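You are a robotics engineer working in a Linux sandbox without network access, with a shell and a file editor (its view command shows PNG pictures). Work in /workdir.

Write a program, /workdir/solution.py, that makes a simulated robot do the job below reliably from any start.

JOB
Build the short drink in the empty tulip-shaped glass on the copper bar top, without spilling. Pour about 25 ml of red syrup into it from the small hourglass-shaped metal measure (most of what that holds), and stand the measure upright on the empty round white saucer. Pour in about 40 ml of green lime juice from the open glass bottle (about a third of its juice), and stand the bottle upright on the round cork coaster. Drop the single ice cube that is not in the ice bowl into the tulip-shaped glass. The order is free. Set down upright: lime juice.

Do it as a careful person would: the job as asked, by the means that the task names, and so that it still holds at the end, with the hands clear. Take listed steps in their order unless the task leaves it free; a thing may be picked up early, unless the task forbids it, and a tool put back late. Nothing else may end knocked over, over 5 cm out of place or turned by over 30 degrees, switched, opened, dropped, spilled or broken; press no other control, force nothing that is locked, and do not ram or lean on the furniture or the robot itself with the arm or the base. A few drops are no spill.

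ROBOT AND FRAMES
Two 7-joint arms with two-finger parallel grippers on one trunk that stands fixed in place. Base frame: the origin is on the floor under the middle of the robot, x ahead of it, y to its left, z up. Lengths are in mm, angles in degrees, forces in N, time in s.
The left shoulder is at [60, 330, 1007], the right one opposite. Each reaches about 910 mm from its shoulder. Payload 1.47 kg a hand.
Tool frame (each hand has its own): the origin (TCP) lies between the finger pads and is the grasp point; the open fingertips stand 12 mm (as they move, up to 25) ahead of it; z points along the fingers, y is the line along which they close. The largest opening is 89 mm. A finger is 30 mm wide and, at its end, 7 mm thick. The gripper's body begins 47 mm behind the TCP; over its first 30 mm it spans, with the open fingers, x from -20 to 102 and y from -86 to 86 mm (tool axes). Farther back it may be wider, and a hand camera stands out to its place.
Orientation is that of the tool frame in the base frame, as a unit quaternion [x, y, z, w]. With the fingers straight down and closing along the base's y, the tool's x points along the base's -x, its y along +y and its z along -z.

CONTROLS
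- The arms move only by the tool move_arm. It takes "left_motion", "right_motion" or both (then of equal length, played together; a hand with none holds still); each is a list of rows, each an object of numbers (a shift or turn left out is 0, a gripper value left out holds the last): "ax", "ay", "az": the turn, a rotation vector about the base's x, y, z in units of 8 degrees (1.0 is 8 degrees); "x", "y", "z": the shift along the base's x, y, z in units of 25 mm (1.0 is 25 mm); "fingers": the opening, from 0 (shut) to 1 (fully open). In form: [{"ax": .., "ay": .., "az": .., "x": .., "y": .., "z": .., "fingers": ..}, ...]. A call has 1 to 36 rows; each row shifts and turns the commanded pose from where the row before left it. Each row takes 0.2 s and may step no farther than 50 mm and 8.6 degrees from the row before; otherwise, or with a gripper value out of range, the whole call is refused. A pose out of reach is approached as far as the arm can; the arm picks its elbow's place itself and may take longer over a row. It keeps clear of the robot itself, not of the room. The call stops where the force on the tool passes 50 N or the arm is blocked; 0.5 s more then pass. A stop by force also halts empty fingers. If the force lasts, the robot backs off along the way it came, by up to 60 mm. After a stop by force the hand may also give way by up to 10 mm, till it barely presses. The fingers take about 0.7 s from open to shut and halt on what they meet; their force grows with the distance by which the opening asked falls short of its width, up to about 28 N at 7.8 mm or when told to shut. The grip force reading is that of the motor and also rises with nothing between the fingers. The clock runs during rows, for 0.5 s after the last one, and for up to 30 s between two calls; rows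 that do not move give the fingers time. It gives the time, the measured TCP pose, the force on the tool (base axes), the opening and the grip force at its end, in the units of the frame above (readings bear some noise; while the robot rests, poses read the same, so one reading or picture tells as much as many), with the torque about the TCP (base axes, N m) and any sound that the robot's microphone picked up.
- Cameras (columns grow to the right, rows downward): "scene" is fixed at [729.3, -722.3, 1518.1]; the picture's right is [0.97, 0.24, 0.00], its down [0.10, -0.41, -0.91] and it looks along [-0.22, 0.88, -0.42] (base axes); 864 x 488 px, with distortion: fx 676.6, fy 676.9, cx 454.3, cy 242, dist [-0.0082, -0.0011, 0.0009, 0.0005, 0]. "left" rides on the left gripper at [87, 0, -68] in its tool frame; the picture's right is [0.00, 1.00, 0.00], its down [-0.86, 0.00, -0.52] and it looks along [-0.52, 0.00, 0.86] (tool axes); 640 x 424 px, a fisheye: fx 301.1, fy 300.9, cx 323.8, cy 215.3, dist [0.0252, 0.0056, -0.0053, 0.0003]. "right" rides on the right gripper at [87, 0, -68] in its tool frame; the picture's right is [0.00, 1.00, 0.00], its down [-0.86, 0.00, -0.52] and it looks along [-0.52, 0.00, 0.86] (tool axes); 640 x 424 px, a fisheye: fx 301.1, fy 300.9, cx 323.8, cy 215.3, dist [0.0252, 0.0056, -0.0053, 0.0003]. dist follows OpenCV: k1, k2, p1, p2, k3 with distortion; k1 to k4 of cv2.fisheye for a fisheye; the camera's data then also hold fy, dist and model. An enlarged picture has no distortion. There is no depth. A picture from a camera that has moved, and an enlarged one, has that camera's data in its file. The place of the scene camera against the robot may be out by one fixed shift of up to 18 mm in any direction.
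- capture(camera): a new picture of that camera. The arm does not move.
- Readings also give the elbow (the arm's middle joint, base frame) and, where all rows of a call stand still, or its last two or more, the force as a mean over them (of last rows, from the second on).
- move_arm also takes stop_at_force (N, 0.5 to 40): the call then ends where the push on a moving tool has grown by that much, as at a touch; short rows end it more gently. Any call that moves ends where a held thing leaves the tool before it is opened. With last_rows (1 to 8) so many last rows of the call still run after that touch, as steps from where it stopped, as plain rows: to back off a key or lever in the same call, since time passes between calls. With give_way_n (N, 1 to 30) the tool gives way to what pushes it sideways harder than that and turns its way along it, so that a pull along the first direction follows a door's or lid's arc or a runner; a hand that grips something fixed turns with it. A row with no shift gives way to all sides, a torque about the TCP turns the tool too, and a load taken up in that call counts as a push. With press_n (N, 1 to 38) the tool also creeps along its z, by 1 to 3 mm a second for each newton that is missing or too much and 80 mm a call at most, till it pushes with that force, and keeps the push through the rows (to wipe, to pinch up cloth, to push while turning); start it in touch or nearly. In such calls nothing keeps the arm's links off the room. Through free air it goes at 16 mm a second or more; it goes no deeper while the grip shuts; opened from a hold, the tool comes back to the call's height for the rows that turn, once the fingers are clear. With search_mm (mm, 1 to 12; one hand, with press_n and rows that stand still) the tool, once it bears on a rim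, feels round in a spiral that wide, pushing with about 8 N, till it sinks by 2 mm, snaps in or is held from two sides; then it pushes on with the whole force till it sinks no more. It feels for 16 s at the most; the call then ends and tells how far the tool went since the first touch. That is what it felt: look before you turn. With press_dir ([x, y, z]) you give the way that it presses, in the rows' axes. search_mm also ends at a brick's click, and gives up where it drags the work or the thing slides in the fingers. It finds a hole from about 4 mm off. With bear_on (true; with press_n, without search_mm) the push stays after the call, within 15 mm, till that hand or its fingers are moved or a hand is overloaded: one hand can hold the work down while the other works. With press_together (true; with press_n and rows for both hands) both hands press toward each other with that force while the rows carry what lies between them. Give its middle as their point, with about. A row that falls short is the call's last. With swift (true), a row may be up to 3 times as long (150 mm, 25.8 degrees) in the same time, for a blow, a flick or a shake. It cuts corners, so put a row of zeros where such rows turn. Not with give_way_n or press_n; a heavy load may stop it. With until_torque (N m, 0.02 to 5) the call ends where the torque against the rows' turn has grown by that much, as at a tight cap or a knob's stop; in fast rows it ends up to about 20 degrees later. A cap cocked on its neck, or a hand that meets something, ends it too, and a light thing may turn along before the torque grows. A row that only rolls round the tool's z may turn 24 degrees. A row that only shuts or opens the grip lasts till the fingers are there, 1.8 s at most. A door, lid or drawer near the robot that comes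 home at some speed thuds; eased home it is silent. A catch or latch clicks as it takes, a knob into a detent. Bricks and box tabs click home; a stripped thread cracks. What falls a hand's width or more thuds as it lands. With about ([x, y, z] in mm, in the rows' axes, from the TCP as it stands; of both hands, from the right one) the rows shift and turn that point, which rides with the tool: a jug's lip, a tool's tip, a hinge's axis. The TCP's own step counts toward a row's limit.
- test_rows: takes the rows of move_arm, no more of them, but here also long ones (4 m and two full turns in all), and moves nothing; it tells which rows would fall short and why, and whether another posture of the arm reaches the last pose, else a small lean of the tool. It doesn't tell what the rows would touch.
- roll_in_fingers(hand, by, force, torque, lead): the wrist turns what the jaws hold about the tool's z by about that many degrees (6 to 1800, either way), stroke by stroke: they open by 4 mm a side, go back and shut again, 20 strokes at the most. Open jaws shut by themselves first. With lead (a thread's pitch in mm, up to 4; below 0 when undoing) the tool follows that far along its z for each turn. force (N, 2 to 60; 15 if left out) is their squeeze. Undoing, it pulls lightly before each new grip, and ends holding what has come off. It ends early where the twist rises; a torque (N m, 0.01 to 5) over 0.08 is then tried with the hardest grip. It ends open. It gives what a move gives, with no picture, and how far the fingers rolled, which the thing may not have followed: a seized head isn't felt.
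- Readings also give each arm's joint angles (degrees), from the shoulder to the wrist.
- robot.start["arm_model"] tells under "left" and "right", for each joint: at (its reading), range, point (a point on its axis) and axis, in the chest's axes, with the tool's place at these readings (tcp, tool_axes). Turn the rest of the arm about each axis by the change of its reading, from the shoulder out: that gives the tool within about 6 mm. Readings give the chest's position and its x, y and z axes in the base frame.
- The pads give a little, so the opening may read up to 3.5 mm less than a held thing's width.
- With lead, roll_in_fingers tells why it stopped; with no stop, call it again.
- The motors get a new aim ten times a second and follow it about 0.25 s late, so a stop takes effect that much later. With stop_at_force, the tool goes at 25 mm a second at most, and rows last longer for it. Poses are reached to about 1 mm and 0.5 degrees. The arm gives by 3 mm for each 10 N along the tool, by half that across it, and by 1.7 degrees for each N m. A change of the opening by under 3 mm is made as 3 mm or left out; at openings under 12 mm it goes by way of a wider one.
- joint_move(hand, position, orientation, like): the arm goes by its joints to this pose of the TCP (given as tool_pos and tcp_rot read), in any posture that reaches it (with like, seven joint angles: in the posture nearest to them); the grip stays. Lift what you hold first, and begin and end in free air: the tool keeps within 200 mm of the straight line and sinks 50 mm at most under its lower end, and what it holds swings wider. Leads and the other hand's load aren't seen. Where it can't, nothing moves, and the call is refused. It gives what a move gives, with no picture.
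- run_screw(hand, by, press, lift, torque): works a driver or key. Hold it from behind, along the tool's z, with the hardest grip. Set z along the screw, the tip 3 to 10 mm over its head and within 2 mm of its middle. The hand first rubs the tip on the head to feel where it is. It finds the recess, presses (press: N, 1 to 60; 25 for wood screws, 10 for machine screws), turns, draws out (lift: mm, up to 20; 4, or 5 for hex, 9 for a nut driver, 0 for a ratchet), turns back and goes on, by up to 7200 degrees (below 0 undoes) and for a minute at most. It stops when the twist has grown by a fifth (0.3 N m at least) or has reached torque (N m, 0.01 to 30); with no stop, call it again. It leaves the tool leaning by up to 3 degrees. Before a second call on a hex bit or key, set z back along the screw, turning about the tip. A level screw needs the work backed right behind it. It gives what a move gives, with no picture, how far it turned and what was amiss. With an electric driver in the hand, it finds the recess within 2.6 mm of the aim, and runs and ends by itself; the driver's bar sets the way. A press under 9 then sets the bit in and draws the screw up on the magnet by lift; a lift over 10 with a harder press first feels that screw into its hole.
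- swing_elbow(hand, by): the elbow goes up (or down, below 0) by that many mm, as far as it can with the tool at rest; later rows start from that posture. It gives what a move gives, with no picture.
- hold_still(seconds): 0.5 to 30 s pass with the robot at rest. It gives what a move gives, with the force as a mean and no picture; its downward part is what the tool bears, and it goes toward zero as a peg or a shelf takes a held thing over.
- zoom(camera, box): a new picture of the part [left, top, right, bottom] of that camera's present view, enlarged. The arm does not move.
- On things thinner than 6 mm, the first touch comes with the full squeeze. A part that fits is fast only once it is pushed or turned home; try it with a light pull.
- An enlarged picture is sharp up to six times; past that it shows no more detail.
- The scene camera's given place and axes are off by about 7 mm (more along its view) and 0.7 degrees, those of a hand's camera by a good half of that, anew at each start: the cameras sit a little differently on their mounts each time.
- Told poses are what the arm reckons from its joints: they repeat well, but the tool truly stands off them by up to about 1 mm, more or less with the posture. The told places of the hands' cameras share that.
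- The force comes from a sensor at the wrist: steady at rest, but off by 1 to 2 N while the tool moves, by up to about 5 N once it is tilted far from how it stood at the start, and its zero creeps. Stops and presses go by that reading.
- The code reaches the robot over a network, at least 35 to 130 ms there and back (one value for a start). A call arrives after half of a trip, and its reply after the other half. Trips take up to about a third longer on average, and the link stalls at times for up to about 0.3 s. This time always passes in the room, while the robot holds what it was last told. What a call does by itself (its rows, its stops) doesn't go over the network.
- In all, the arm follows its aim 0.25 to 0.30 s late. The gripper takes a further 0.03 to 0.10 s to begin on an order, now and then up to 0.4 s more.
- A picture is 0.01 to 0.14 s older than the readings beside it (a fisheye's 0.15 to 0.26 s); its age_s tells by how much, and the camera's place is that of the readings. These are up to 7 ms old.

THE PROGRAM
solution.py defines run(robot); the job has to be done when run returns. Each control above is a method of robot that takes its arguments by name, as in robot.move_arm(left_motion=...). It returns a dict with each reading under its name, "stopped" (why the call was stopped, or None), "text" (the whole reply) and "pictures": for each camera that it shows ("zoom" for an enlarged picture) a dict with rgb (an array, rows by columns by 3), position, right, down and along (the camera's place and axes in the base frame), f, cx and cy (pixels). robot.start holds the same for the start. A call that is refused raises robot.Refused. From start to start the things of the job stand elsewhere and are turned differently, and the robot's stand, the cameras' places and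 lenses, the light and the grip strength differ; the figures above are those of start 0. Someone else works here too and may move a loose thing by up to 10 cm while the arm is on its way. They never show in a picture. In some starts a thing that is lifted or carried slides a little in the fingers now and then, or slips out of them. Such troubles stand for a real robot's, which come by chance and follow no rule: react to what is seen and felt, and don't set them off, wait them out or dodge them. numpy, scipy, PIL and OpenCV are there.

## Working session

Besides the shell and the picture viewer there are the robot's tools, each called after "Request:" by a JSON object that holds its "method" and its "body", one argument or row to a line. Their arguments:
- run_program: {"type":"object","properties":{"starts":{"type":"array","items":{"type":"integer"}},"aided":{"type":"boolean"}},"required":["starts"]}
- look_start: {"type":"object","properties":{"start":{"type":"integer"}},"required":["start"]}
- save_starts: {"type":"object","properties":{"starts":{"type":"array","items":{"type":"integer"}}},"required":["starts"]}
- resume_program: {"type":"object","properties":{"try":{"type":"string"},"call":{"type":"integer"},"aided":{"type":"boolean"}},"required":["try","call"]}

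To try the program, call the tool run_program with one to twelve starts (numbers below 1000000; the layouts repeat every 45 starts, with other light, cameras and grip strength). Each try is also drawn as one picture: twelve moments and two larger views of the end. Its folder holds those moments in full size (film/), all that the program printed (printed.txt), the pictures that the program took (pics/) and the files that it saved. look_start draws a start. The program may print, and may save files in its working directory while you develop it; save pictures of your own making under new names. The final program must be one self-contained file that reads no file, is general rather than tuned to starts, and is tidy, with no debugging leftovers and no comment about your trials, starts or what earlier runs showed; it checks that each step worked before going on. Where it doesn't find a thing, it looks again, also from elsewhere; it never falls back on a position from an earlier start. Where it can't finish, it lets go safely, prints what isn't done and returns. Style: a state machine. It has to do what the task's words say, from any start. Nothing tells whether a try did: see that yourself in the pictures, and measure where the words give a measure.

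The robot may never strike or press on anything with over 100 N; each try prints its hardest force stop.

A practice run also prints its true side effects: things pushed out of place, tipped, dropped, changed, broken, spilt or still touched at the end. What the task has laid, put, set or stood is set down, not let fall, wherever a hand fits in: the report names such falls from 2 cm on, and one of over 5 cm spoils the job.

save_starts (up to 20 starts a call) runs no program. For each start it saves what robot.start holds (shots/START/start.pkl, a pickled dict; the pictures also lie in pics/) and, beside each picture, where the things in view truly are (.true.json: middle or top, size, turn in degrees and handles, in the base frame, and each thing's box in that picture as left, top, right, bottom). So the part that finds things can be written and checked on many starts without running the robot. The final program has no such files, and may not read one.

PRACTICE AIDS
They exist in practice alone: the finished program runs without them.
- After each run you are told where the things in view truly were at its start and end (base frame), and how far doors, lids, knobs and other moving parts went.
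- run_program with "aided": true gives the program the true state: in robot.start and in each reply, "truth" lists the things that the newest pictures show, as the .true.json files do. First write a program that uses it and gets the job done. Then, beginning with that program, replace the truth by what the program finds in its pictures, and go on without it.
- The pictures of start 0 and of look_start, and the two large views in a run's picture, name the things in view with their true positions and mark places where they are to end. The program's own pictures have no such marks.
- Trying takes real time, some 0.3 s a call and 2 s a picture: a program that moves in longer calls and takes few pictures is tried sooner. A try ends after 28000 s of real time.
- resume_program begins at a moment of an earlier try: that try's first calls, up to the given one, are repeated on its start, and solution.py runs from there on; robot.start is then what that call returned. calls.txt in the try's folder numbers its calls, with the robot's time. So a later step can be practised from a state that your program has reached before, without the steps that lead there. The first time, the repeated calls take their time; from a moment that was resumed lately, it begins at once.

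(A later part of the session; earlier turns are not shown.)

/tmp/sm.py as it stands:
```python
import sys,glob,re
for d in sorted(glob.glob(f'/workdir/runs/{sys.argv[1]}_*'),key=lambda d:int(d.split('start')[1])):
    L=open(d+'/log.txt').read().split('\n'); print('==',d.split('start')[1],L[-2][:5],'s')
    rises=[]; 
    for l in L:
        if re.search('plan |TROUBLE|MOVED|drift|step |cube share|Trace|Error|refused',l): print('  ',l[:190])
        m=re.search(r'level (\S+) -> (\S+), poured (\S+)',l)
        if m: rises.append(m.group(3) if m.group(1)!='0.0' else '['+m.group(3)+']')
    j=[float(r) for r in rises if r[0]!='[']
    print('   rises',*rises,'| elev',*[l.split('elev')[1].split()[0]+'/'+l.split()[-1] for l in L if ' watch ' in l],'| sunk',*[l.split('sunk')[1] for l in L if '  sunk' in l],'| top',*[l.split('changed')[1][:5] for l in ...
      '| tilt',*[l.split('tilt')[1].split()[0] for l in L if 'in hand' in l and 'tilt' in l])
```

Request:
{"method": "run_program", "body": {
  "starts": [164],
  "aided": true
}}

```text
start 164: the program ran to its end; ended at 439 s after 255 calls; force stops 0; side effects: none; picture: runs/070_start164/film.png
truly, at the start (base frame, mm): spirit measure middle [382.0, 141.0, 984.0], turned -33.0 degrees; tulip glass middle [457.0, -48.0, 995.0], turned 167.0 degrees; saucer middle [715.0, 280.0, 950.0], turned -123.0 degrees; lime juice bottle middle [518.0, 259.0, 1025.0], turned 41.0 degrees; coaster middle [686.0, 10.0, 943.0], turned -66.0 degrees; ice cube middle [503.0, 103.0, 952.0], turned -158.0 degrees; nozzle cap middle [525.0, -288.0, 1113.0], turned 90.0 degrees; mint sprig middle [438.0, 390.0, 1106.0], turned 64.0 degrees; juice cup middle [472.0, -182.0, 975.0], turned 90.0 degrees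; hibiscus syrup bottle middle [525.0, -288.0, 1021.0], turned 90.0 degrees; cocktail strainer middle [418.0, -271.0, 947.0], turned 90.0 degrees; tin lid middle [666.0, -156.0, 1085.0], turned 118.0 degrees; bottle cap middle [406.0, 516.0, 1106.0], turned 100.0 degrees; long mocktail middle [438.0, 390.0, 1018.0], turned 90.0 degrees; nozzle cap middle [489.0, 486.0, 1113.0], turned 90.0 degrees; tea tin middle [666.0, -156.0, 1015.0], turned 118.0 degrees
truly, at the end (base frame, mm): spirit measure middle [713.0, 280.0, 990.0], turned -50.0 degrees; tulip glass middle [457.0, -48.0, 995.0], turned 167.0 degrees; saucer middle [715.0, 280.0, 950.0], turned -123.0 degrees; lime juice bottle middle [686.0, 12.0, 1030.0], turned -7.0 degrees; coaster middle [686.0, 10.0, 943.0], turned -66.0 degrees; ice cube middle [453.0, -45.0, 972.0], turned -151.0 degrees; bottle cap middle [406.0, 516.0, 1106.0], turned 100.0 degrees; nozzle cap middle [489.0, 486.0, 1113.0], turned 90.0 degrees; tea carafe middle [460.0, -660.0, 1065.0], turned 90.0 degrees; tin lid middle [627.0, 485.0, 1085.0], turned 59.0 degrees; steel straw middle [435.0, -780.0, 1043.0], turned 108.0 degrees; mint sprig middle [438.0, 390.0, 1106.0], turned 64.0 degrees; shaker top middle [450.0, -535.0, 1004.0], turned 90.0 degrees; highball glass middle [630.0, -635.0, 1018.0], turned 90.0 degrees; tea syrup bottle middle [489.0, 486.0, 1021.0], turned 90.0 degrees; glass bottle middle [406.0, 516.0, 1025.0], turned 100.0 degrees
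```

```bash
cd /workdir && python3 /tmp/sm.py 070; grep "in hand" runs/070*/log.txt
```

```text
== 164  810  s
    155 #94 t96.8    plan mLP>S w27 p18 c5.1 | bLP>S w71 p12 c6.1 | cL>S w26 p54 c3.6
   rises [24.6] 0.0 6.0 25.6 36.1 42.8 | elev 37/0.06 35/0.62 27/0.00 34/0.62 42/0.00 | sunk  0.7 true 0.3 | top  0.48 | min match 0.24 | tilt 0 0 1 1 0 0 1 1 1
 191 #104 t143.8    in hand lifted tilt 0 middle off [-0.8 -0.3 -1.7] w 26.9 F 23
 306 #112 t193.1    in hand carried pour tilt 0 middle off [-1.5  0.1 -1.6] w 26.9 F 22
 348 #125 t209.7    in hand poured tilt 1 middle off [-1.6  0.  -1.4] w 26.9 F 22
 372 #134 t228.3    in hand carried stand tilt 1 middle off [-1.3  0.5 -1.6] w 26.9 F 22
 425 #158 t269.7    in hand lifted tilt 0 middle off [0.1 0.  1. ] w 70.1 F 22
 442 #162 t279.6    in hand carried pour tilt 0 middle off [-0.1 -0.3  0.5] w 70.1 F 23
 690 #201 t354.9    in hand carried stand tilt 1 middle off [ 0.1 -0.2  1. ] w 70.1 F 22
 768 #231 t404.6    in hand lifted tilt 1 middle off [ 1.6 -0.2  1.6] w 25.9 F 23
 780 #236 t413.7    in hand carried stand tilt 1 middle off [1.3 0.8 1.3] w 25.9 F 22
```

Request:
{"method": "run_program", "body": {
  "starts": [165,166,167,168,169,170,171,172],
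  "aided": true
}}

```text
start 165: the program ran to its end; ended at 1602 s after 959 calls; force stops 0; side effects: none; picture: runs/071_start165/film.png
truly, at the start (base frame, mm): spirit measure middle [426.0, 130.0, 984.0], turned -171.0 degrees; tulip glass middle [526.0, 117.0, 995.0], turned -86.0 degrees; saucer middle [720.0, 226.0, 950.0], turned -99.0 degrees; lime juice bottle middle [469.0, 219.0, 1025.0], turned -14.0 degrees; coaster middle [867.0, -33.0, 943.0], turned -70.0 degrees; ice cube middle [415.0, -105.0, 952.0], turned -44.0 degrees; mint sprig middle [438.0, 390.0, 1106.0], turned 64.0 degrees; nozzle cap middle [525.0, -288.0, 1113.0], turned 90.0 degrees; juice cup middle [472.0, -182.0, 975.0], turned 90.0 degrees; hibiscus syrup bottle middle [525.0, -288.0, 1021.0], turned 90.0 degrees; tin lid middle [666.0, -156.0, 1085.0], turned 118.0 degrees; cocktail strainer middle [418.0, -271.0, 947.0], turned 90.0 degrees; bottle cap middle [406.0, 516.0, 1106.0], turned 100.0 degrees; long mocktail middle [438.0, 390.0, 1018.0], turned 90.0 degrees; nozzle cap middle [489.0, 486.0, 1113.0], turned 90.0 degrees; tea tin middle [666.0, -156.0, 1015.0], turned 118.0 degrees
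truly, at the end (base frame, mm): spirit measure middle [435.0, 126.0, 984.0], turned -173.0 degrees; tulip glass middle [526.0, 117.0, 995.0], turned -86.0 degrees; saucer middle [720.0, 226.0, 950.0], turned -99.0 degrees; lime juice bottle middle [469.0, 219.0, 1025.0], turned -14.0 degrees; coaster middle [867.0, -33.0, 943.0], turned -70.0 degrees; ice cube middle [415.0, -105.0, 952.0], turned -44.0 degrees; bottle cap middle [406.0, 516.0, 1106.0], turned 100.0 degrees; nozzle cap middle [489.0, 486.0, 1113.0], turned 90.0 degrees; tea carafe middle [460.0, -660.0, 1065.0], turned 90.0 degrees; tin lid middle [627.0, 485.0, 1085.0], turned 59.0 degrees; steel straw middle [414.0, -810.0, 1044.0], turned -144.0 degrees; mint sprig middle [438.0, 390.0, 1106.0], turned 64.0 degrees; shaker top middle [450.0, -535.0, 1004.0], turned 90.0 degrees; highball glass middle [630.0, -635.0, 1018.0], turned 90.0 degrees; tea syrup bottle middle [489.0, 486.0, 1021.0], turned 90.0 degrees; glass bottle middle [406.0, 516.0, 1025.0], turned 100.0 degrees
Setback in state POUR: the measure gave about 15 ml too little.
Setback in state POUR: the level of the drink is not in sight.
Setback in state POUR: the level of the drink is not in sight.
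Setback in state POUR: the measure gave about 15 ml too little.
Setback in state TAKE: no free way in to the measure.
Setback in state POUR: the measure gave about 15 ml too little.
Setback in state POUR: the measure gave about 15 ml too little.
Not done: pouring from the measure, pouring from the bottle, getting the cube to the glass, getting the measure to the saucer, getting the bottle to the coaster.

start 166: the program ran to its end; ended at 439 s after 257 calls; force stops 0; side effects: none; picture: runs/071_start166/film.png
truly, at the start (base frame, mm): spirit measure middle [629.0, -224.0, 984.0], turned 23.0 degrees; tulip glass middle [554.0, -391.0, 995.0], turned 120.0 degrees; saucer middle [806.0, -113.0, 950.0], turned 144.0 degrees; lime juice bottle middle [565.0, -73.0, 1025.0], turned 159.0 degrees; coaster middle [860.0, -366.0, 943.0], turned 127.0 degrees; ice cube middle [582.0, -150.0, 952.0], turned -73.0 degrees; mint sprig middle [438.0, -10.0, 1106.0], turned 64.0 degrees; bottle cap middle [406.0, 116.0, 1106.0], turned 100.0 degrees; nozzle cap middle [489.0, 86.0, 1113.0], turned 90.0 degrees; long mocktail middle [438.0, -10.0, 1018.0], turned 90.0 degrees; glass bottle middle [406.0, 116.0, 1025.0], turned 100.0 degrees; tea syrup bottle middle [489.0, 86.0, 1021.0], turned 90.0 degrees; tin lid middle [627.0, 85.0, 1085.0], turned 59.0 degrees; tea tin middle [627.0, 85.0, 1015.0], turned 59.0 degrees; lime middle [495.0, 241.0, 968.0], turned 93.0 degrees
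truly, at the end (base frame, mm): spirit measure middle [807.0, -112.0, 990.0], turned 25.0 degrees; tulip glass middle [554.0, -391.0, 995.0], turned 120.0 degrees; saucer middle [806.0, -113.0, 950.0], turned 144.0 degrees; lime juice bottle middle [861.0, -365.0, 1030.0], turned 76.0 degrees; coaster middle [860.0, -366.0, 943.0], turned 127.0 degrees; nozzle cap middle [525.0, -688.0, 1113.0], turned 90.0 degrees; tin lid middle [666.0, -556.0, 1085.0], turned 118.0 degrees; hibiscus syrup bottle middle [525.0, -688.0, 1021.0], turned 90.0 degrees; shaker tin middle [515.0, -820.0, 1027.0], turned 90.0 degrees; juice cup middle [472.0, -582.0, 975.0], turned 90.0 degrees; tea tin middle [666.0, -556.0, 1015.0], turned 118.0 degrees; cardamom jar middle [665.0, -775.0, 1000.0], turned 90.0 degrees; cocktail strainer middle [418.0, -671.0, 947.0], turned 90.0 degrees

start 167: the program ran to its end; ended at 470 s after 273 calls; force stops 0; side effects: none; picture: runs/071_start167/film.png
truly, at the start (base frame, mm): spirit measure middle [661.0, 313.0, 984.0], turned -64.0 degrees; tulip glass middle [774.0, -52.0, 995.0], turned -37.0 degrees; saucer middle [947.0, 213.0, 950.0], turned 145.0 degrees; lime juice bottle middle [614.0, 119.0, 1025.0], turned 139.0 degrees; coaster middle [736.0, 84.0, 943.0], turned -77.0 degrees; ice cube middle [536.0, 224.0, 952.0], turned -15.0 degrees; mint sprig middle [588.0, 340.0, 1106.0], turned 64.0 degrees; bottle cap middle [556.0, 466.0, 1106.0], turned 100.0 degrees; long mocktail middle [588.0, 340.0, 1018.0], turned 90.0 degrees; nozzle cap middle [639.0, 436.0, 1113.0], turned 90.0 degrees; glass bottle middle [556.0, 466.0, 1025.0], turned 100.0 degrees
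truly, at the end (base frame, mm): spirit measure middle [947.0, 214.0, 990.0], turned -126.0 degrees; tulip glass middle [774.0, -52.0, 995.0], turned -37.0 degrees; saucer middle [947.0, 213.0, 950.0], turned 145.0 degrees; lime juice bottle middle [734.0, 84.0, 1030.0], turned 98.0 degrees; coaster middle [736.0, 84.0, 943.0], turned -77.0 degrees; bottle cap middle [556.0, 466.0, 1106.0], turned 100.0 degrees; tea carafe middle [610.0, -710.0, 1065.0], turned 90.0 degrees; nozzle cap middle [639.0, 436.0, 1113.0], turned 90.0 degrees; steel straw middle [585.0, -830.0, 1043.0], turned 108.0 degrees; shaker top middle [600.0, -585.0, 1004.0], turned 90.0 degrees; steel straw middle [590.0, -837.0, 1043.0], turned -38.0 degrees; steel straw middle [565.0, -860.0, 1044.0], turned -144.0 degrees; glass bottle middle [556.0, 466.0, 1025.0], turned 100.0 degrees; mint sprig middle [588.0, 340.0, 1106.0], turned 64.0 degrees; straw pot middle [575.0, -845.0, 1002.0], turned 90.0 degrees; lime middle [645.0, 591.0, 968.0], turned 93.0 degrees

start 168: the program ran to its end; ended at 491 s after 271 calls; force stops 0; side effects: none; picture: runs/071_start168/film.png
truly, at the start (base frame, mm): spirit measure middle [687.0, 257.0, 984.0], turned 101.0 degrees; tulip glass middle [385.0, -42.0, 995.0], turned -4.0 degrees; saucer middle [832.0, 344.0, 950.0], turned 74.0 degrees; lime juice bottle middle [603.0, 130.0, 1025.0], turned 91.0 degrees; coaster middle [643.0, 16.0, 943.0], turned 80.0 degrees; ice cube middle [484.0, 141.0, 952.0], turned -93.0 degrees; nozzle cap middle [525.0, -288.0, 1113.0], turned 90.0 degrees; mint sprig middle [438.0, 390.0, 1106.0], turned 64.0 degrees; juice cup middle [472.0, -182.0, 975.0], turned 90.0 degrees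; hibiscus syrup bottle middle [525.0, -288.0, 1021.0], turned 90.0 degrees; cocktail strainer middle [418.0, -271.0, 947.0], turned 90.0 degrees; tin lid middle [666.0, -156.0, 1085.0], turned 118.0 degrees; bottle cap middle [406.0, 516.0, 1106.0], turned 100.0 degrees; long mocktail middle [438.0, 390.0, 1018.0], turned 90.0 degrees; nozzle cap middle [489.0, 486.0, 1113.0], turned 90.0 degrees; tea tin middle [666.0, -156.0, 1015.0], turned 118.0 degrees
truly, at the end (base frame, mm): spirit measure middle [828.0, 343.0, 990.0], turned 116.0 degrees; tulip glass middle [385.0, -42.0, 995.0], turned -4.0 degrees; saucer middle [832.0, 344.0, 950.0], turned 74.0 degrees; lime juice bottle middle [642.0, 15.0, 1030.0], turned 76.0 degrees; coaster middle [643.0, 16.0, 943.0], turned 80.0 degrees; bottle cap middle [406.0, 516.0, 1106.0], turned 100.0 degrees; nozzle cap middle [489.0, 486.0, 1113.0], turned 90.0 degrees; tea carafe middle [460.0, -660.0, 1065.0], turned 90.0 degrees; tin lid middle [627.0, 485.0, 1085.0], turned 59.0 degrees; steel straw middle [435.0, -780.0, 1043.0], turned 108.0 degrees; steel straw middle [440.0, -788.0, 1043.0], turned -38.0 degrees; steel straw middle [415.0, -810.0, 1044.0], turned -144.0 degrees; mint sprig middle [438.0, 390.0, 1106.0], turned 64.0 degrees; shaker top middle [450.0, -535.0, 1004.0], turned 90.0 degrees; highball glass middle [630.0, -635.0, 1018.0], turned 90.0 degrees; tea syrup bottle middle [489.0, 486.0, 1021.0], turned 90.0 degrees

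start 169: the program ran to its end; ended at 434 s after 258 calls; force stops 0; side effects: none; picture: runs/071_start169/film.png
truly, at the start (base frame, mm): spirit measure middle [548.0, 80.0, 984.0], turned 125.0 degrees; tulip glass middle [550.0, -255.0, 995.0], turned 100.0 degrees; saucer middle [864.0, 78.0, 950.0], turned -146.0 degrees; lime juice bottle middle [678.0, 56.0, 1025.0], turned -160.0 degrees; coaster middle [808.0, -156.0, 943.0], turned 105.0 degrees; ice cube middle [580.0, -91.0, 952.0], turned -163.0 degrees; mint sprig middle [538.0, 190.0, 1106.0], turned 64.0 degrees; bottle cap middle [506.0, 316.0, 1106.0], turned 100.0 degrees; long mocktail middle [538.0, 190.0, 1018.0], turned 90.0 degrees; nozzle cap middle [589.0, 286.0, 1113.0], turned 90.0 degrees; glass bottle middle [506.0, 316.0, 1025.0], turned 100.0 degrees; juice cup middle [572.0, -382.0, 975.0], turned 90.0 degrees; tea syrup bottle middle [589.0, 286.0, 1021.0], turned 90.0 degrees; nozzle cap middle [625.0, -488.0, 1113.0], turned 90.0 degrees
truly, at the end (base frame, mm): spirit measure middle [863.0, 77.0, 990.0], turned 105.0 degrees; tulip glass middle [550.0, -255.0, 995.0], turned 100.0 degrees; saucer middle [864.0, 78.0, 950.0], turned -146.0 degrees; lime juice bottle middle [810.0, -159.0, 1030.0], turned 151.0 degrees; coaster middle [808.0, -156.0, 943.0], turned 105.0 degrees; nozzle cap middle [625.0, -488.0, 1113.0], turned 90.0 degrees; shaker top middle [550.0, -735.0, 1004.0], turned 90.0 degrees; shaker tin middle [615.0, -620.0, 1027.0], turned 90.0 degrees; tea carafe middle [560.0, -860.0, 1065.0], turned 90.0 degrees; hibiscus syrup bottle middle [625.0, -488.0, 1021.0], turned 90.0 degrees; bottle cap middle [506.0, 316.0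, 1106.0], turned 100.0 degrees

start 170: the program ran to its end; ended at 443 s after 260 calls; force stops 0; side effects: none; picture: runs/071_start170/film.png
truly, at the start (base frame, mm): spirit measure middle [662.0, 215.0, 984.0], turned -162.0 degrees; tulip glass middle [727.0, -77.0, 995.0], turned 109.0 degrees; saucer middle [952.0, 175.0, 950.0], turned -24.0 degrees; lime juice bottle middle [539.0, 109.0, 1025.0], turned 174.0 degrees; coaster middle [692.0, 68.0, 943.0], turned 160.0 degrees; ice cube middle [571.0, -138.0, 952.0], turned -118.0 degrees; bottle cap middle [556.0, 466.0, 1106.0], turned 100.0 degrees; glass bottle middle [556.0, 466.0, 1025.0], turned 100.0 degrees; nozzle cap middle [675.0, -338.0, 1113.0], turned 90.0 degrees; juice cup middle [622.0, -232.0, 975.0], turned 90.0 degrees; mint sprig middle [588.0, 340.0, 1106.0], turned 64.0 degrees; cocktail strainer middle [568.0, -321.0, 947.0], turned 90.0 degrees; nozzle cap middle [639.0, 436.0, 1113.0], turned 90.0 degrees; hibiscus syrup bottle middle [675.0, -338.0, 1021.0], turned 90.0 degrees
truly, at the end (base frame, mm): spirit measure middle [952.0, 178.0, 990.0], turned 120.0 degrees; tulip glass middle [727.0, -77.0, 995.0], turned 109.0 degrees; saucer middle [952.0, 175.0, 950.0], turned -24.0 degrees; lime juice bottle middle [692.0, 70.0, 1030.0], turned -179.0 degrees; coaster middle [692.0, 68.0, 943.0], turned 160.0 degrees; bottle cap middle [556.0, 466.0, 1106.0], turned 100.0 degrees; tea carafe middle [610.0, -710.0, 1065.0], turned 90.0 degrees; nozzle cap middle [639.0, 436.0, 1113.0], turned 90.0 degrees; steel straw middle [585.0, -830.0, 1043.0], turned 108.0 degrees; steel straw middle [590.0, -837.0, 1043.0], turned -38.0 degrees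; shaker top middle [600.0, -585.0, 1004.0], turned 90.0 degrees; steel straw middle [565.0, -860.0, 1044.0], turned -144.0 degrees; glass bottle middle [556.0, 466.0, 1025.0], turned 100.0 degrees; straw pot middle [575.0, -845.0, 1002.0], turned 90.0 degrees; mint sprig middle [588.0, 340.0, 1106.0], turned 64.0 degrees; lime middle [645.0, 591.0, 968.0], turned 93.0 degrees

start 171: the program ran to its end; ended at 642 s after 387 calls; force stops 0; side effects: none; picture: runs/071_start171/film.png
truly, at the start (base frame, mm): spirit measure middle [581.0, 326.0, 984.0], turned 64.0 degrees; tulip glass middle [539.0, 1.0, 995.0], turned 3.0 degrees; saucer middle [808.0, 184.0, 950.0], turned -3.0 degrees; lime juice bottle middle [429.0, 68.0, 1025.0], turned -30.0 degrees; coaster middle [562.0, 189.0, 943.0], turned -90.0 degrees; ice cube middle [482.0, -65.0, 952.0], turned 155.0 degrees; mint sprig middle [438.0, 390.0, 1106.0], turned 64.0 degrees; long mocktail middle [438.0, 390.0, 1018.0], turned 90.0 degrees; bottle cap middle [406.0, 516.0, 1106.0], turned 100.0 degrees; nozzle cap middle [489.0, 486.0, 1113.0], turned 90.0 degrees; nozzle cap middle [525.0, -288.0, 1113.0], turned 90.0 degrees; juice cup middle [472.0, -182.0, 975.0], turned 90.0 degrees; glass bottle middle [406.0, 516.0, 1025.0], turned 100.0 degrees; tea syrup bottle middle [489.0, 486.0, 1021.0], turned 90.0 degrees; hibiscus syrup bottle middle [525.0, -288.0, 1021.0], turned 90.0 degrees; tin lid middle [666.0, -156.0, 1085.0], turned 118.0 degrees
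truly, at the end (base frame, mm): spirit measure middle [807.0, 185.0, 990.0], turned -11.0 degrees; tulip glass middle [539.0, 1.0, 995.0], turned 3.0 degrees; saucer middle [808.0, 184.0, 950.0], turned -3.0 degrees; lime juice bottle middle [559.0, 189.0, 1030.0], turned -62.0 degrees; coaster middle [562.0, 189.0, 943.0], turned -90.0 degrees; ice cube middle [534.0, 2.0, 972.0], turned 153.0 degrees; bottle cap middle [406.0, 516.0, 1106.0], turned 100.0 degrees; nozzle cap middle [489.0, 486.0, 1113.0], turned 90.0 degrees; tea carafe middle [460.0, -660.0, 1065.0], turned 90.0 degrees; tin lid middle [627.0, 485.0, 1085.0], turned 59.0 degrees; steel straw middle [435.0, -780.0, 1043.0], turned 108.0 degrees; steel straw middle [440.0, -788.0, 1043.0], turned -38.0 degrees; steel straw middle [415.0, -810.0, 1044.0], turned -144.0 degrees; mint sprig middle [438.0, 390.0, 1106.0], turned 64.0 degrees; shaker top middle [450.0, -535.0, 1004.0], turned 90.0 degrees; highball glass middle [630.0, -635.0, 1018.0], turned 90.0 degrees
Setback in state BRING: the left arm did not get through: stopped in row 12 (left hand): the held thing left the tool; the commanded pose is now the measured one.

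start 172: the program ran to its end; ended at 459 s after 264 calls; force stops 0; side effects: none; picture: runs/071_start172/film.png
truly, at the start (base frame, mm): spirit measure middle [707.0, 145.0, 984.0], turned -150.0 degrees; tulip glass middle [474.0, -16.0, 995.0], turned 141.0 degrees; saucer middle [727.0, 335.0, 950.0], turned -162.0 degrees; lime juice bottle middle [459.0, 205.0, 1025.0], turned -147.0 degrees; coaster middle [600.0, 83.0, 943.0], turned 74.0 degrees; ice cube middle [422.0, 314.0, 952.0], turned -73.0 degrees; nozzle cap middle [525.0, -238.0, 1113.0], turned 90.0 degrees; juice cup middle [472.0, -132.0, 975.0], turned 90.0 degrees; tin lid middle [666.0, -106.0, 1085.0], turned 118.0 degrees; hibiscus syrup bottle middle [525.0, -238.0, 1021.0], turned 90.0 degrees; cocktail strainer middle [418.0, -221.0, 947.0], turned 90.0 degrees; mint sprig middle [438.0, 440.0, 1106.0], turned 64.0 degrees; tea tin middle [666.0, -106.0, 1015.0], turned 118.0 degrees; shaker tin middle [515.0, -370.0, 1027.0], turned 90.0 degrees; long mocktail middle [438.0, 440.0, 1018.0], turned 90.0 degrees
truly, at the end (base frame, mm): spirit measure middle [727.0, 334.0, 990.0], turned -137.0 degrees; tulip glass middle [474.0, -16.0, 995.0], turned 141.0 degrees; saucer middle [727.0, 335.0, 950.0], turned -162.0 degrees; lime juice bottle middle [599.0, 82.0, 1030.0], turned 148.0 degrees; coaster middle [600.0, 83.0, 943.0], turned 74.0 degrees; ice cube middle [480.0, -12.0, 973.0], turned -134.0 degrees; nozzle cap middle [489.0, 536.0, 1113.0], turned 90.0 degrees; bottle cap middle [406.0, 566.0, 1106.0], turned 100.0 degrees; tin lid middle [627.0, 535.0, 1085.0], turned 59.0 degrees; steel straw middle [435.0, -730.0, 1043.0], turned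 108.0 degrees; steel straw middle [440.0, -738.0, 1043.0], turned -38.0 degrees; tea carafe middle [460.0, -610.0, 1065.0], turned 90.0 degrees; mint sprig middle [438.0, 440.0, 1106.0], turned 64.0 degrees; steel straw middle [414.0, -760.0, 1044.0], turned -144.0 degrees; tea syrup bottle middle [489.0, 536.0, 1021.0], turned 90.0 degrees; glass bottle middle [406.0, 566.0, 1025.0], turned 100.0 degrees
```

```bash
cd /workdir && python3 /tmp/sm.py 071; grep -v "confirm\|find\|no aim" runs/071_start165/log.txt | cut -c1-200 | head -90
```

```text
== 165 2665  s
    434 #94 t96.0    plan mLP>S w27 p17 c6.2 | bRP>S w71 p19 c6.6 | cL>S w26 p54 c3.9
    680 #135 t215.5   TROUBLE the measure gave about 15 ml too little
    965 #247 t367.1    plan mLP>S w27 p20 c6.3 | bRP>S w71 p12 c6.4 | cL>S w26 p56 c3.8
   1089 #269 t448.1   TROUBLE the level of the drink is not in sight
   1361 #373 t581.9    plan mLP>S w27 p17 c6.2 | bLP>S w71 p16 c7.4 | cR>S w26 p50 c3.7
   1439 #400 t668.6   TROUBLE the level of the drink is not in sight
   1652 #513 t810.2    plan mRP>S w27 p19 c6.1 | bRP>S w71 p17 c6.4 | cL>S w26 p56 c4.0
   1773 #553 t918.0   TROUBLE the measure gave about 15 ml too little
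   1970 #652 t1047.2    plan mRP>S w27 p19 c6.9 | bRP>S w71 p14 c7.3 | cL>S w26 p60 c4.1
   2000 #659 t1087.8   TROUBLE no free way in to the measure
   2178 #755 t1193.3    plan mLP>S w27 p21 c7.0 | bLP>S w71 p12 c8.1 | cL>S w26 p62 c3.7
   2293 #795 t1304.0   TROUBLE the measure gave about 15 ml too little
   2512 #906 t1456.1    plan mLP>S w27 p18 c6.7 | bRP>S w71 p14 c7.4 | cL>S w26 p60 c3.9
   2623 #945 t1558.2   TROUBLE the measure gave about 15 ml too little
   rises [4.1] 10.0 10.2 0.0 0.0 0.0 0.0 0.0 0.0 0.0 0.0 0.0 | elev 29/0.00 35/0.00 32/0.00 38/0.25 34/0.00 36/0.00 | sunk | top | min match 0.3 | tilt 0 0 1 0 0 1 1 1 0 0 0 0 0 0 0 1
== 166 1279  s
    431 #97 t103.0    plan mRP>S w27 p21 c6.8 | bRP>S w71 p13 c7.0 | cR>S w26 p50 c3.6
    601 #122 t191.5    drift 27 from [  82.   15. -126.  137.  -82.  -62.   58.] thought [  57.   29.  -98.   95. -140.  -68.  109.] got [  56.   34. -102.   97. -133.  -71.  104.]
   rises [25.2] 0.0 7.5 24.4 30.8 42.9 | elev 31/0.00 37/0.25 31/0.06 38/0.38 35/0.00 | sunk  1.3 true 0.1 | top  0.72 | min match 0.27 | tilt 0 0 0 0 0 0 0 0 0
== 167 1434  s
    384 #95 t97.6    plan 
    405 #95 t97.6    plan 
    513 #95 t97.6    plan bL>[555 -90] w71 p14 c1.2 | mLP>S w27 p17 c16.6 | bLP>S w71 p15 c5.4 | cR>S w26 p47 c3.7
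   rises [26.8] 0.0 0.0 18.5 33.8 42.9 | elev 30/0.00 35/0.50 37/0.00 38/0.50 44/0.00 | sunk  0.1 true -0.5 | top  0.81 | min match 0.35 | tilt 0 0 0 0 0 1 0 0 0 0 2
== 168 1361  s
    383 #93 t100.4    plan mLP>S w27 p32 c11.6 | bLP>S w71 p19 c6.7 | cR>S w26 p53 c3.8
   rises [25.9] 0.0 0.0 22.7 34.2 41.7 | elev 36/0.00 31/0.12 31/0.00 38/0.38 33/0.00 | sunk  2.6 true 1.4 | top  0.55 | min match 0.26 | tilt 1 3 3 5 1 0 1 0 0
== 169 1352  s
    435 #96 t97.7    plan mRP>S w27 p28 c9.9 | bLP>S w71 p17 c6.2 | cR>S w26 p55 c3.7
   rises [25.2] 0.0 0.3 18.6 34.6 39.2 | elev 33/0.00 37/0.38 34/0.00 38/0.38 38/0.00 | sunk  0.4 true -0.4 | top  0.51 | min match 0.35 | tilt 0 0 0 0 0 0 0 0 0
== 170 1297  s
    435 #91 t99.6    plan mLP>S w27 p20 c13.0 | bLP>S w71 p18 c5.5 | cR>S w26 p45 c3.5
   rises [24.3] 0.0 7.7 21.0 34.1 40.0 | elev 32/0.00 40/0.38 35/0.00 34/0.50 30/0.12 | sunk  -1.3 true -0.4 | top  1.00 | min match 0.27 | tilt 0 0 0 0 1 0 0 0 1
== 171 1612  s
    431 #94 t97.8    plan mLP>S w27 p26 c7.4 | bLP>S w71 p18 c5.4 | cL>S w26 p45 c4.1
    776 #139 t246.8    step right to [  88.9  -22.1 -111.4   89.9   76.4   74.5  -92.2] got [ -1.   14.3 -43.9  89.9 103.2  99.  -92.3] off 132
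    867 #170 t300.9   TROUBLE the left arm did not get through: stopped in row 12 (left hand): the held thing left the tool; the commanded pose is now the measured one
   1144 #273 t416.3    plan bLP>S w71 p15 c5.6 | cR>S w26 p48 c4.4
   1520 #343 t572.5    step left to [ -41.4   56.4  135.3  134.3 -133.    89.4  107.5] got [ -48.3   51.   137.3  133.6 -129.1   83.7  111.3] off 40
   rises [26.2] 0.0 0.0 12.7 29.7 38.5 | elev 31/0.00 28/0.38 32/0.00 44/0.50 37/0.00 | sunk  -2.5 true 0.1 | top  0.67 | min match 0.3 | tilt 1 1 0 0 0 0 0 0 0 0
== 172 1303  s
    396 #94 t100.4    plan mLP>S w27 p31 c9.4 | bLP>S w71 p14 c6.8 | cL>S w26 p47 c3.7
   rises [26.2] 0.0 0.0 17.6 32.9 44.3 | elev 36/0.12 36/0.50 37/0.12 42/0.38 36/0.25 | sunk  0.3 true -0.1 | top  0.67 | min match 0.28 | tilt 1 0 0 0 0 0 0 0 0
   1 #0 t0.0 SURVEY
 370 #94 t96.0 PLAN
 434 #94 t96.0    plan mLP>S w27 p17 c6.2 | bRP>S w71 p19 c6.6 | cL>S w26 p54 c3.9
 434 #94 t96.0 TAKE
 475 #105 t145.4    in hand lifted tilt 0 middle off [0.9 0.1 1.8] w 27.9 F 27
 475 #105 t145.4 BRING measure left width 27.9
 570 #111 t177.8    in hand carried pour tilt 0 middle off [ 0.3 -0.1  2. ] w 27.9 F 27
 570 #111 t177.8 POUR measure left width 27.9
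 590 #116 t186.9    watch right away 806 elev 29 from -111 hidden 0.00
 591 #117 t186.9    side [0.] pitch [17.3] ahead [[-32.7   0.   16.5]]
 625 #123 t195.2    level 0.0 -> 12.1, poured 4.1 ml, was due 25.0
 654 #128 t205.5    level 12.1 -> 14.7, poured 10.0 ml, was due 20.9
 677 #133 t214.3    level 14.7 -> 14.8, poured 10.2 ml, was due 15.0
 680 #135 t215.5    in hand poured tilt 1 middle off [-0.2 -0.5  2.3] w 27.6 F 26
 680 #135 t215.5   TROUBLE the measure gave about 15 ml too little
 680 #135 t215.5 RECOVER measure left width 27.6
 742 #146 t262.6    lowered [0.2 0.4 0.7]
 756 #151 t273.6 SURVEY
 942 #247 t367.1 PLAN
 965 #247 t367.1    plan mLP>S w27 p20 c6.3 | bRP>S w71 p12 c6.4 | cL>S w26 p56 c3.8
 965 #247 t367.1 TAKE
1030 #258 t416.0    in hand lifted tilt 0 middle off [1.2 0.1 2.3] w 27.9 F 27
1030 #258 t416.0 BRING measure left width 27.9
1072 #263 t441.1    in hand carried pour tilt 0 middle off [ 0.7 -0.4  1.7] w 27.9 F 27
1072 #263 t441.1 POUR measure left width 27.9
1085 #267 t448.1    watch right away 678 elev 35 from -98 hidden 0.00
1087 #268 t448.1    side [0.] pitch [19.7] ahead [[-32.4   0.   17.2]]
1089 #269 t448.1   TROUBLE the level of the drink is not in sight
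1089 #269 t448.1 RECOVER measure left width 27.9
1135 #278 t482.8    lowered [-0.  -0.1  0.2]
1147 #283 t492.7 SURVEY
1338 #373 t581.9 PLAN
1361 #373 t581.9    plan mLP>S w27 p17 c6.2 | bLP>S w71 p16 c7.4 | cR>S w26 p50 c3.7
1361 #373 t581.9 TAKE
1404 #389 t637.0    in hand lifted tilt 1 middle off [ 1.2 -0.3  1. ] w 27.9 F 27
1404 #389 t637.0 BRING measure left width 27.9
1429 #394 t661.1    in hand carried pour tilt 1 middle off [ 1.4 -0.2  0.8] w 27.9 F 27
1429 #394 t661.1 POUR measure left width 27.9
1437 #398 t668.6    watch right away 748 elev 32 from -95 hidden 0.00
1438 #399 t668.6    side [0.] pitch [17.1] ahead [[-32.7   0.   19.2]]
1439 #400 t668.6   TROUBLE the level of the drink is not in sight
1439 #400 t668.6 RECOVER measure left width 27.9
1474 #409 t702.0    lowered [ 0.6 -0.5 -0.4]
1486 #419 t717.4 SURVEY
1629 #513 t810.2 PLAN
1652 #513 t810.2    plan mRP>S w27 p19 c6.1 | bRP>S w71 p17 c6.4 | cL>S w26 p56 c4.0
1652 #513 t810.2 TAKE
1693 #525 t860.2    in hand lifted tilt 1 middle off [0.5 0.6 0.7] w 27.9 F 27
1693 #525 t860.2 BRING measure right width 27.9
1716 #530 t881.4    in hand carried pour tilt 0 middle off [0.8 0.3 1.3] w 27.9 F 27
1716 #530 t881.4 POUR measure right width 27.9
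1724 #534 t889.2    watch left away 625 elev 38 from 94 hidden 0.25
1725 #535 t889.2    side [-20.] pitch [19.4] ahead [[-32.4   0.   16.5]]
1742 #541 t899.0    level 17.8 -> 17.8, poured 0.0 ml, was due 14.8
1757 #546 t907.9    level 17.8 -> 17.8, poured 0.0 ml, was due 14.8
1771 #551 t916.8    level 17.8 -> 17.8, poured 0.0 ml, was due 14.8
1773 #553 t918.0    in hand poured tilt 0 middle off [ 1.1 -0.4  0.8] w 27.9 F 28
1773 #553 t918.0   TROUBLE the measure gave about 15 ml too little
1773 #553 t918.0 RECOVER measure right width 27.9
1808 #562 t951.1    lowered [-0.  -0.3 -0.5]
1818 #568 t962.3 SURVEY
1949 #652 t1047.2 PLAN
1970 #652 t1047.2    plan mRP>S w27 p19 c6.9 | bRP>S w71 p14 c7.3 | cL>S w26 p60 c4.1
1970 #652 t1047.2 TAKE
2000 #659 t1087.8   TROUBLE no free way in to the measure
2000 #659 t1087.8 RECOVER measure right width 63.3
2007 #663 t1095.2 SURVEY
2154 #755 t1193.3 PLAN
2178 #755 t1193.3    plan mLP>S w27 p21 c7.0 | bLP>S w71 p12 c8.1 | cL>S w26 p62 c3.7
2178 #755 t1193.3 TAKE
2213 #766 t1243.5    in hand lifted tilt 0 middle off [-0.1 -0.7  1.3] w 27.9 F 28
2213 #766 t1243.5 BRING measure left width 27.9
2240 #772 t1269.9    in hand carried pour tilt 0 middle off [ 0.5 -0.1  2.1] w 27.6 F 27
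2240 #772 t1269.9 POUR measure left width 27.6
2247 #776 t1276.4    watch right away 668 elev 34 from -115 hidden 0.00
2248 #777 t1276.4    side [0.] pitch [21.] ahead [[-32.3   0.   18.6]]
2263 #783 t1284.9    level 20.8 -> 20.8, poured 0.0 ml, was due 14.8
2279 #788 t1293.9    level 20.8 -> 20.8, poured 0.0 ml, was due 14.8
2291 #793 t1302.8    level 20.8 -> 20.8, poured 0.0 ml, was due 14.8
2293 #795 t1304.0    in hand poured tilt 0 middle off [-0.3 -0.2  2. ] w 27.6 F 26
2293 #795 t1304.0   TROUBLE the measure gave about 15 ml too little
2293 #795 t1304.0 RECOVER measure left width 27.6
2326 #804 t1338.2    lowered [-0.  -0.   0.8]
2336 #810 t1351.0 SURVEY
2489 #906 t1456.1 PLAN
2512 #906 t1456.1    plan mLP>S w27 p18 c6.7 | bRP>S w71 p14 c7.4 | cL>S w26 p60 c3.9
2512 #906 t1456.1 TAKE
2550 #920 t1508.9    in hand lifted tilt 0 middle off [0.4 0.4 0.3] w 27.6 F 27
2550 #920 t1508.9 BRING measure left width 27.6
2569 #924 t1526.9    in hand carried pour tilt 0 middle off [-0.3  0.3  0.5] w 27.6 F 27
```

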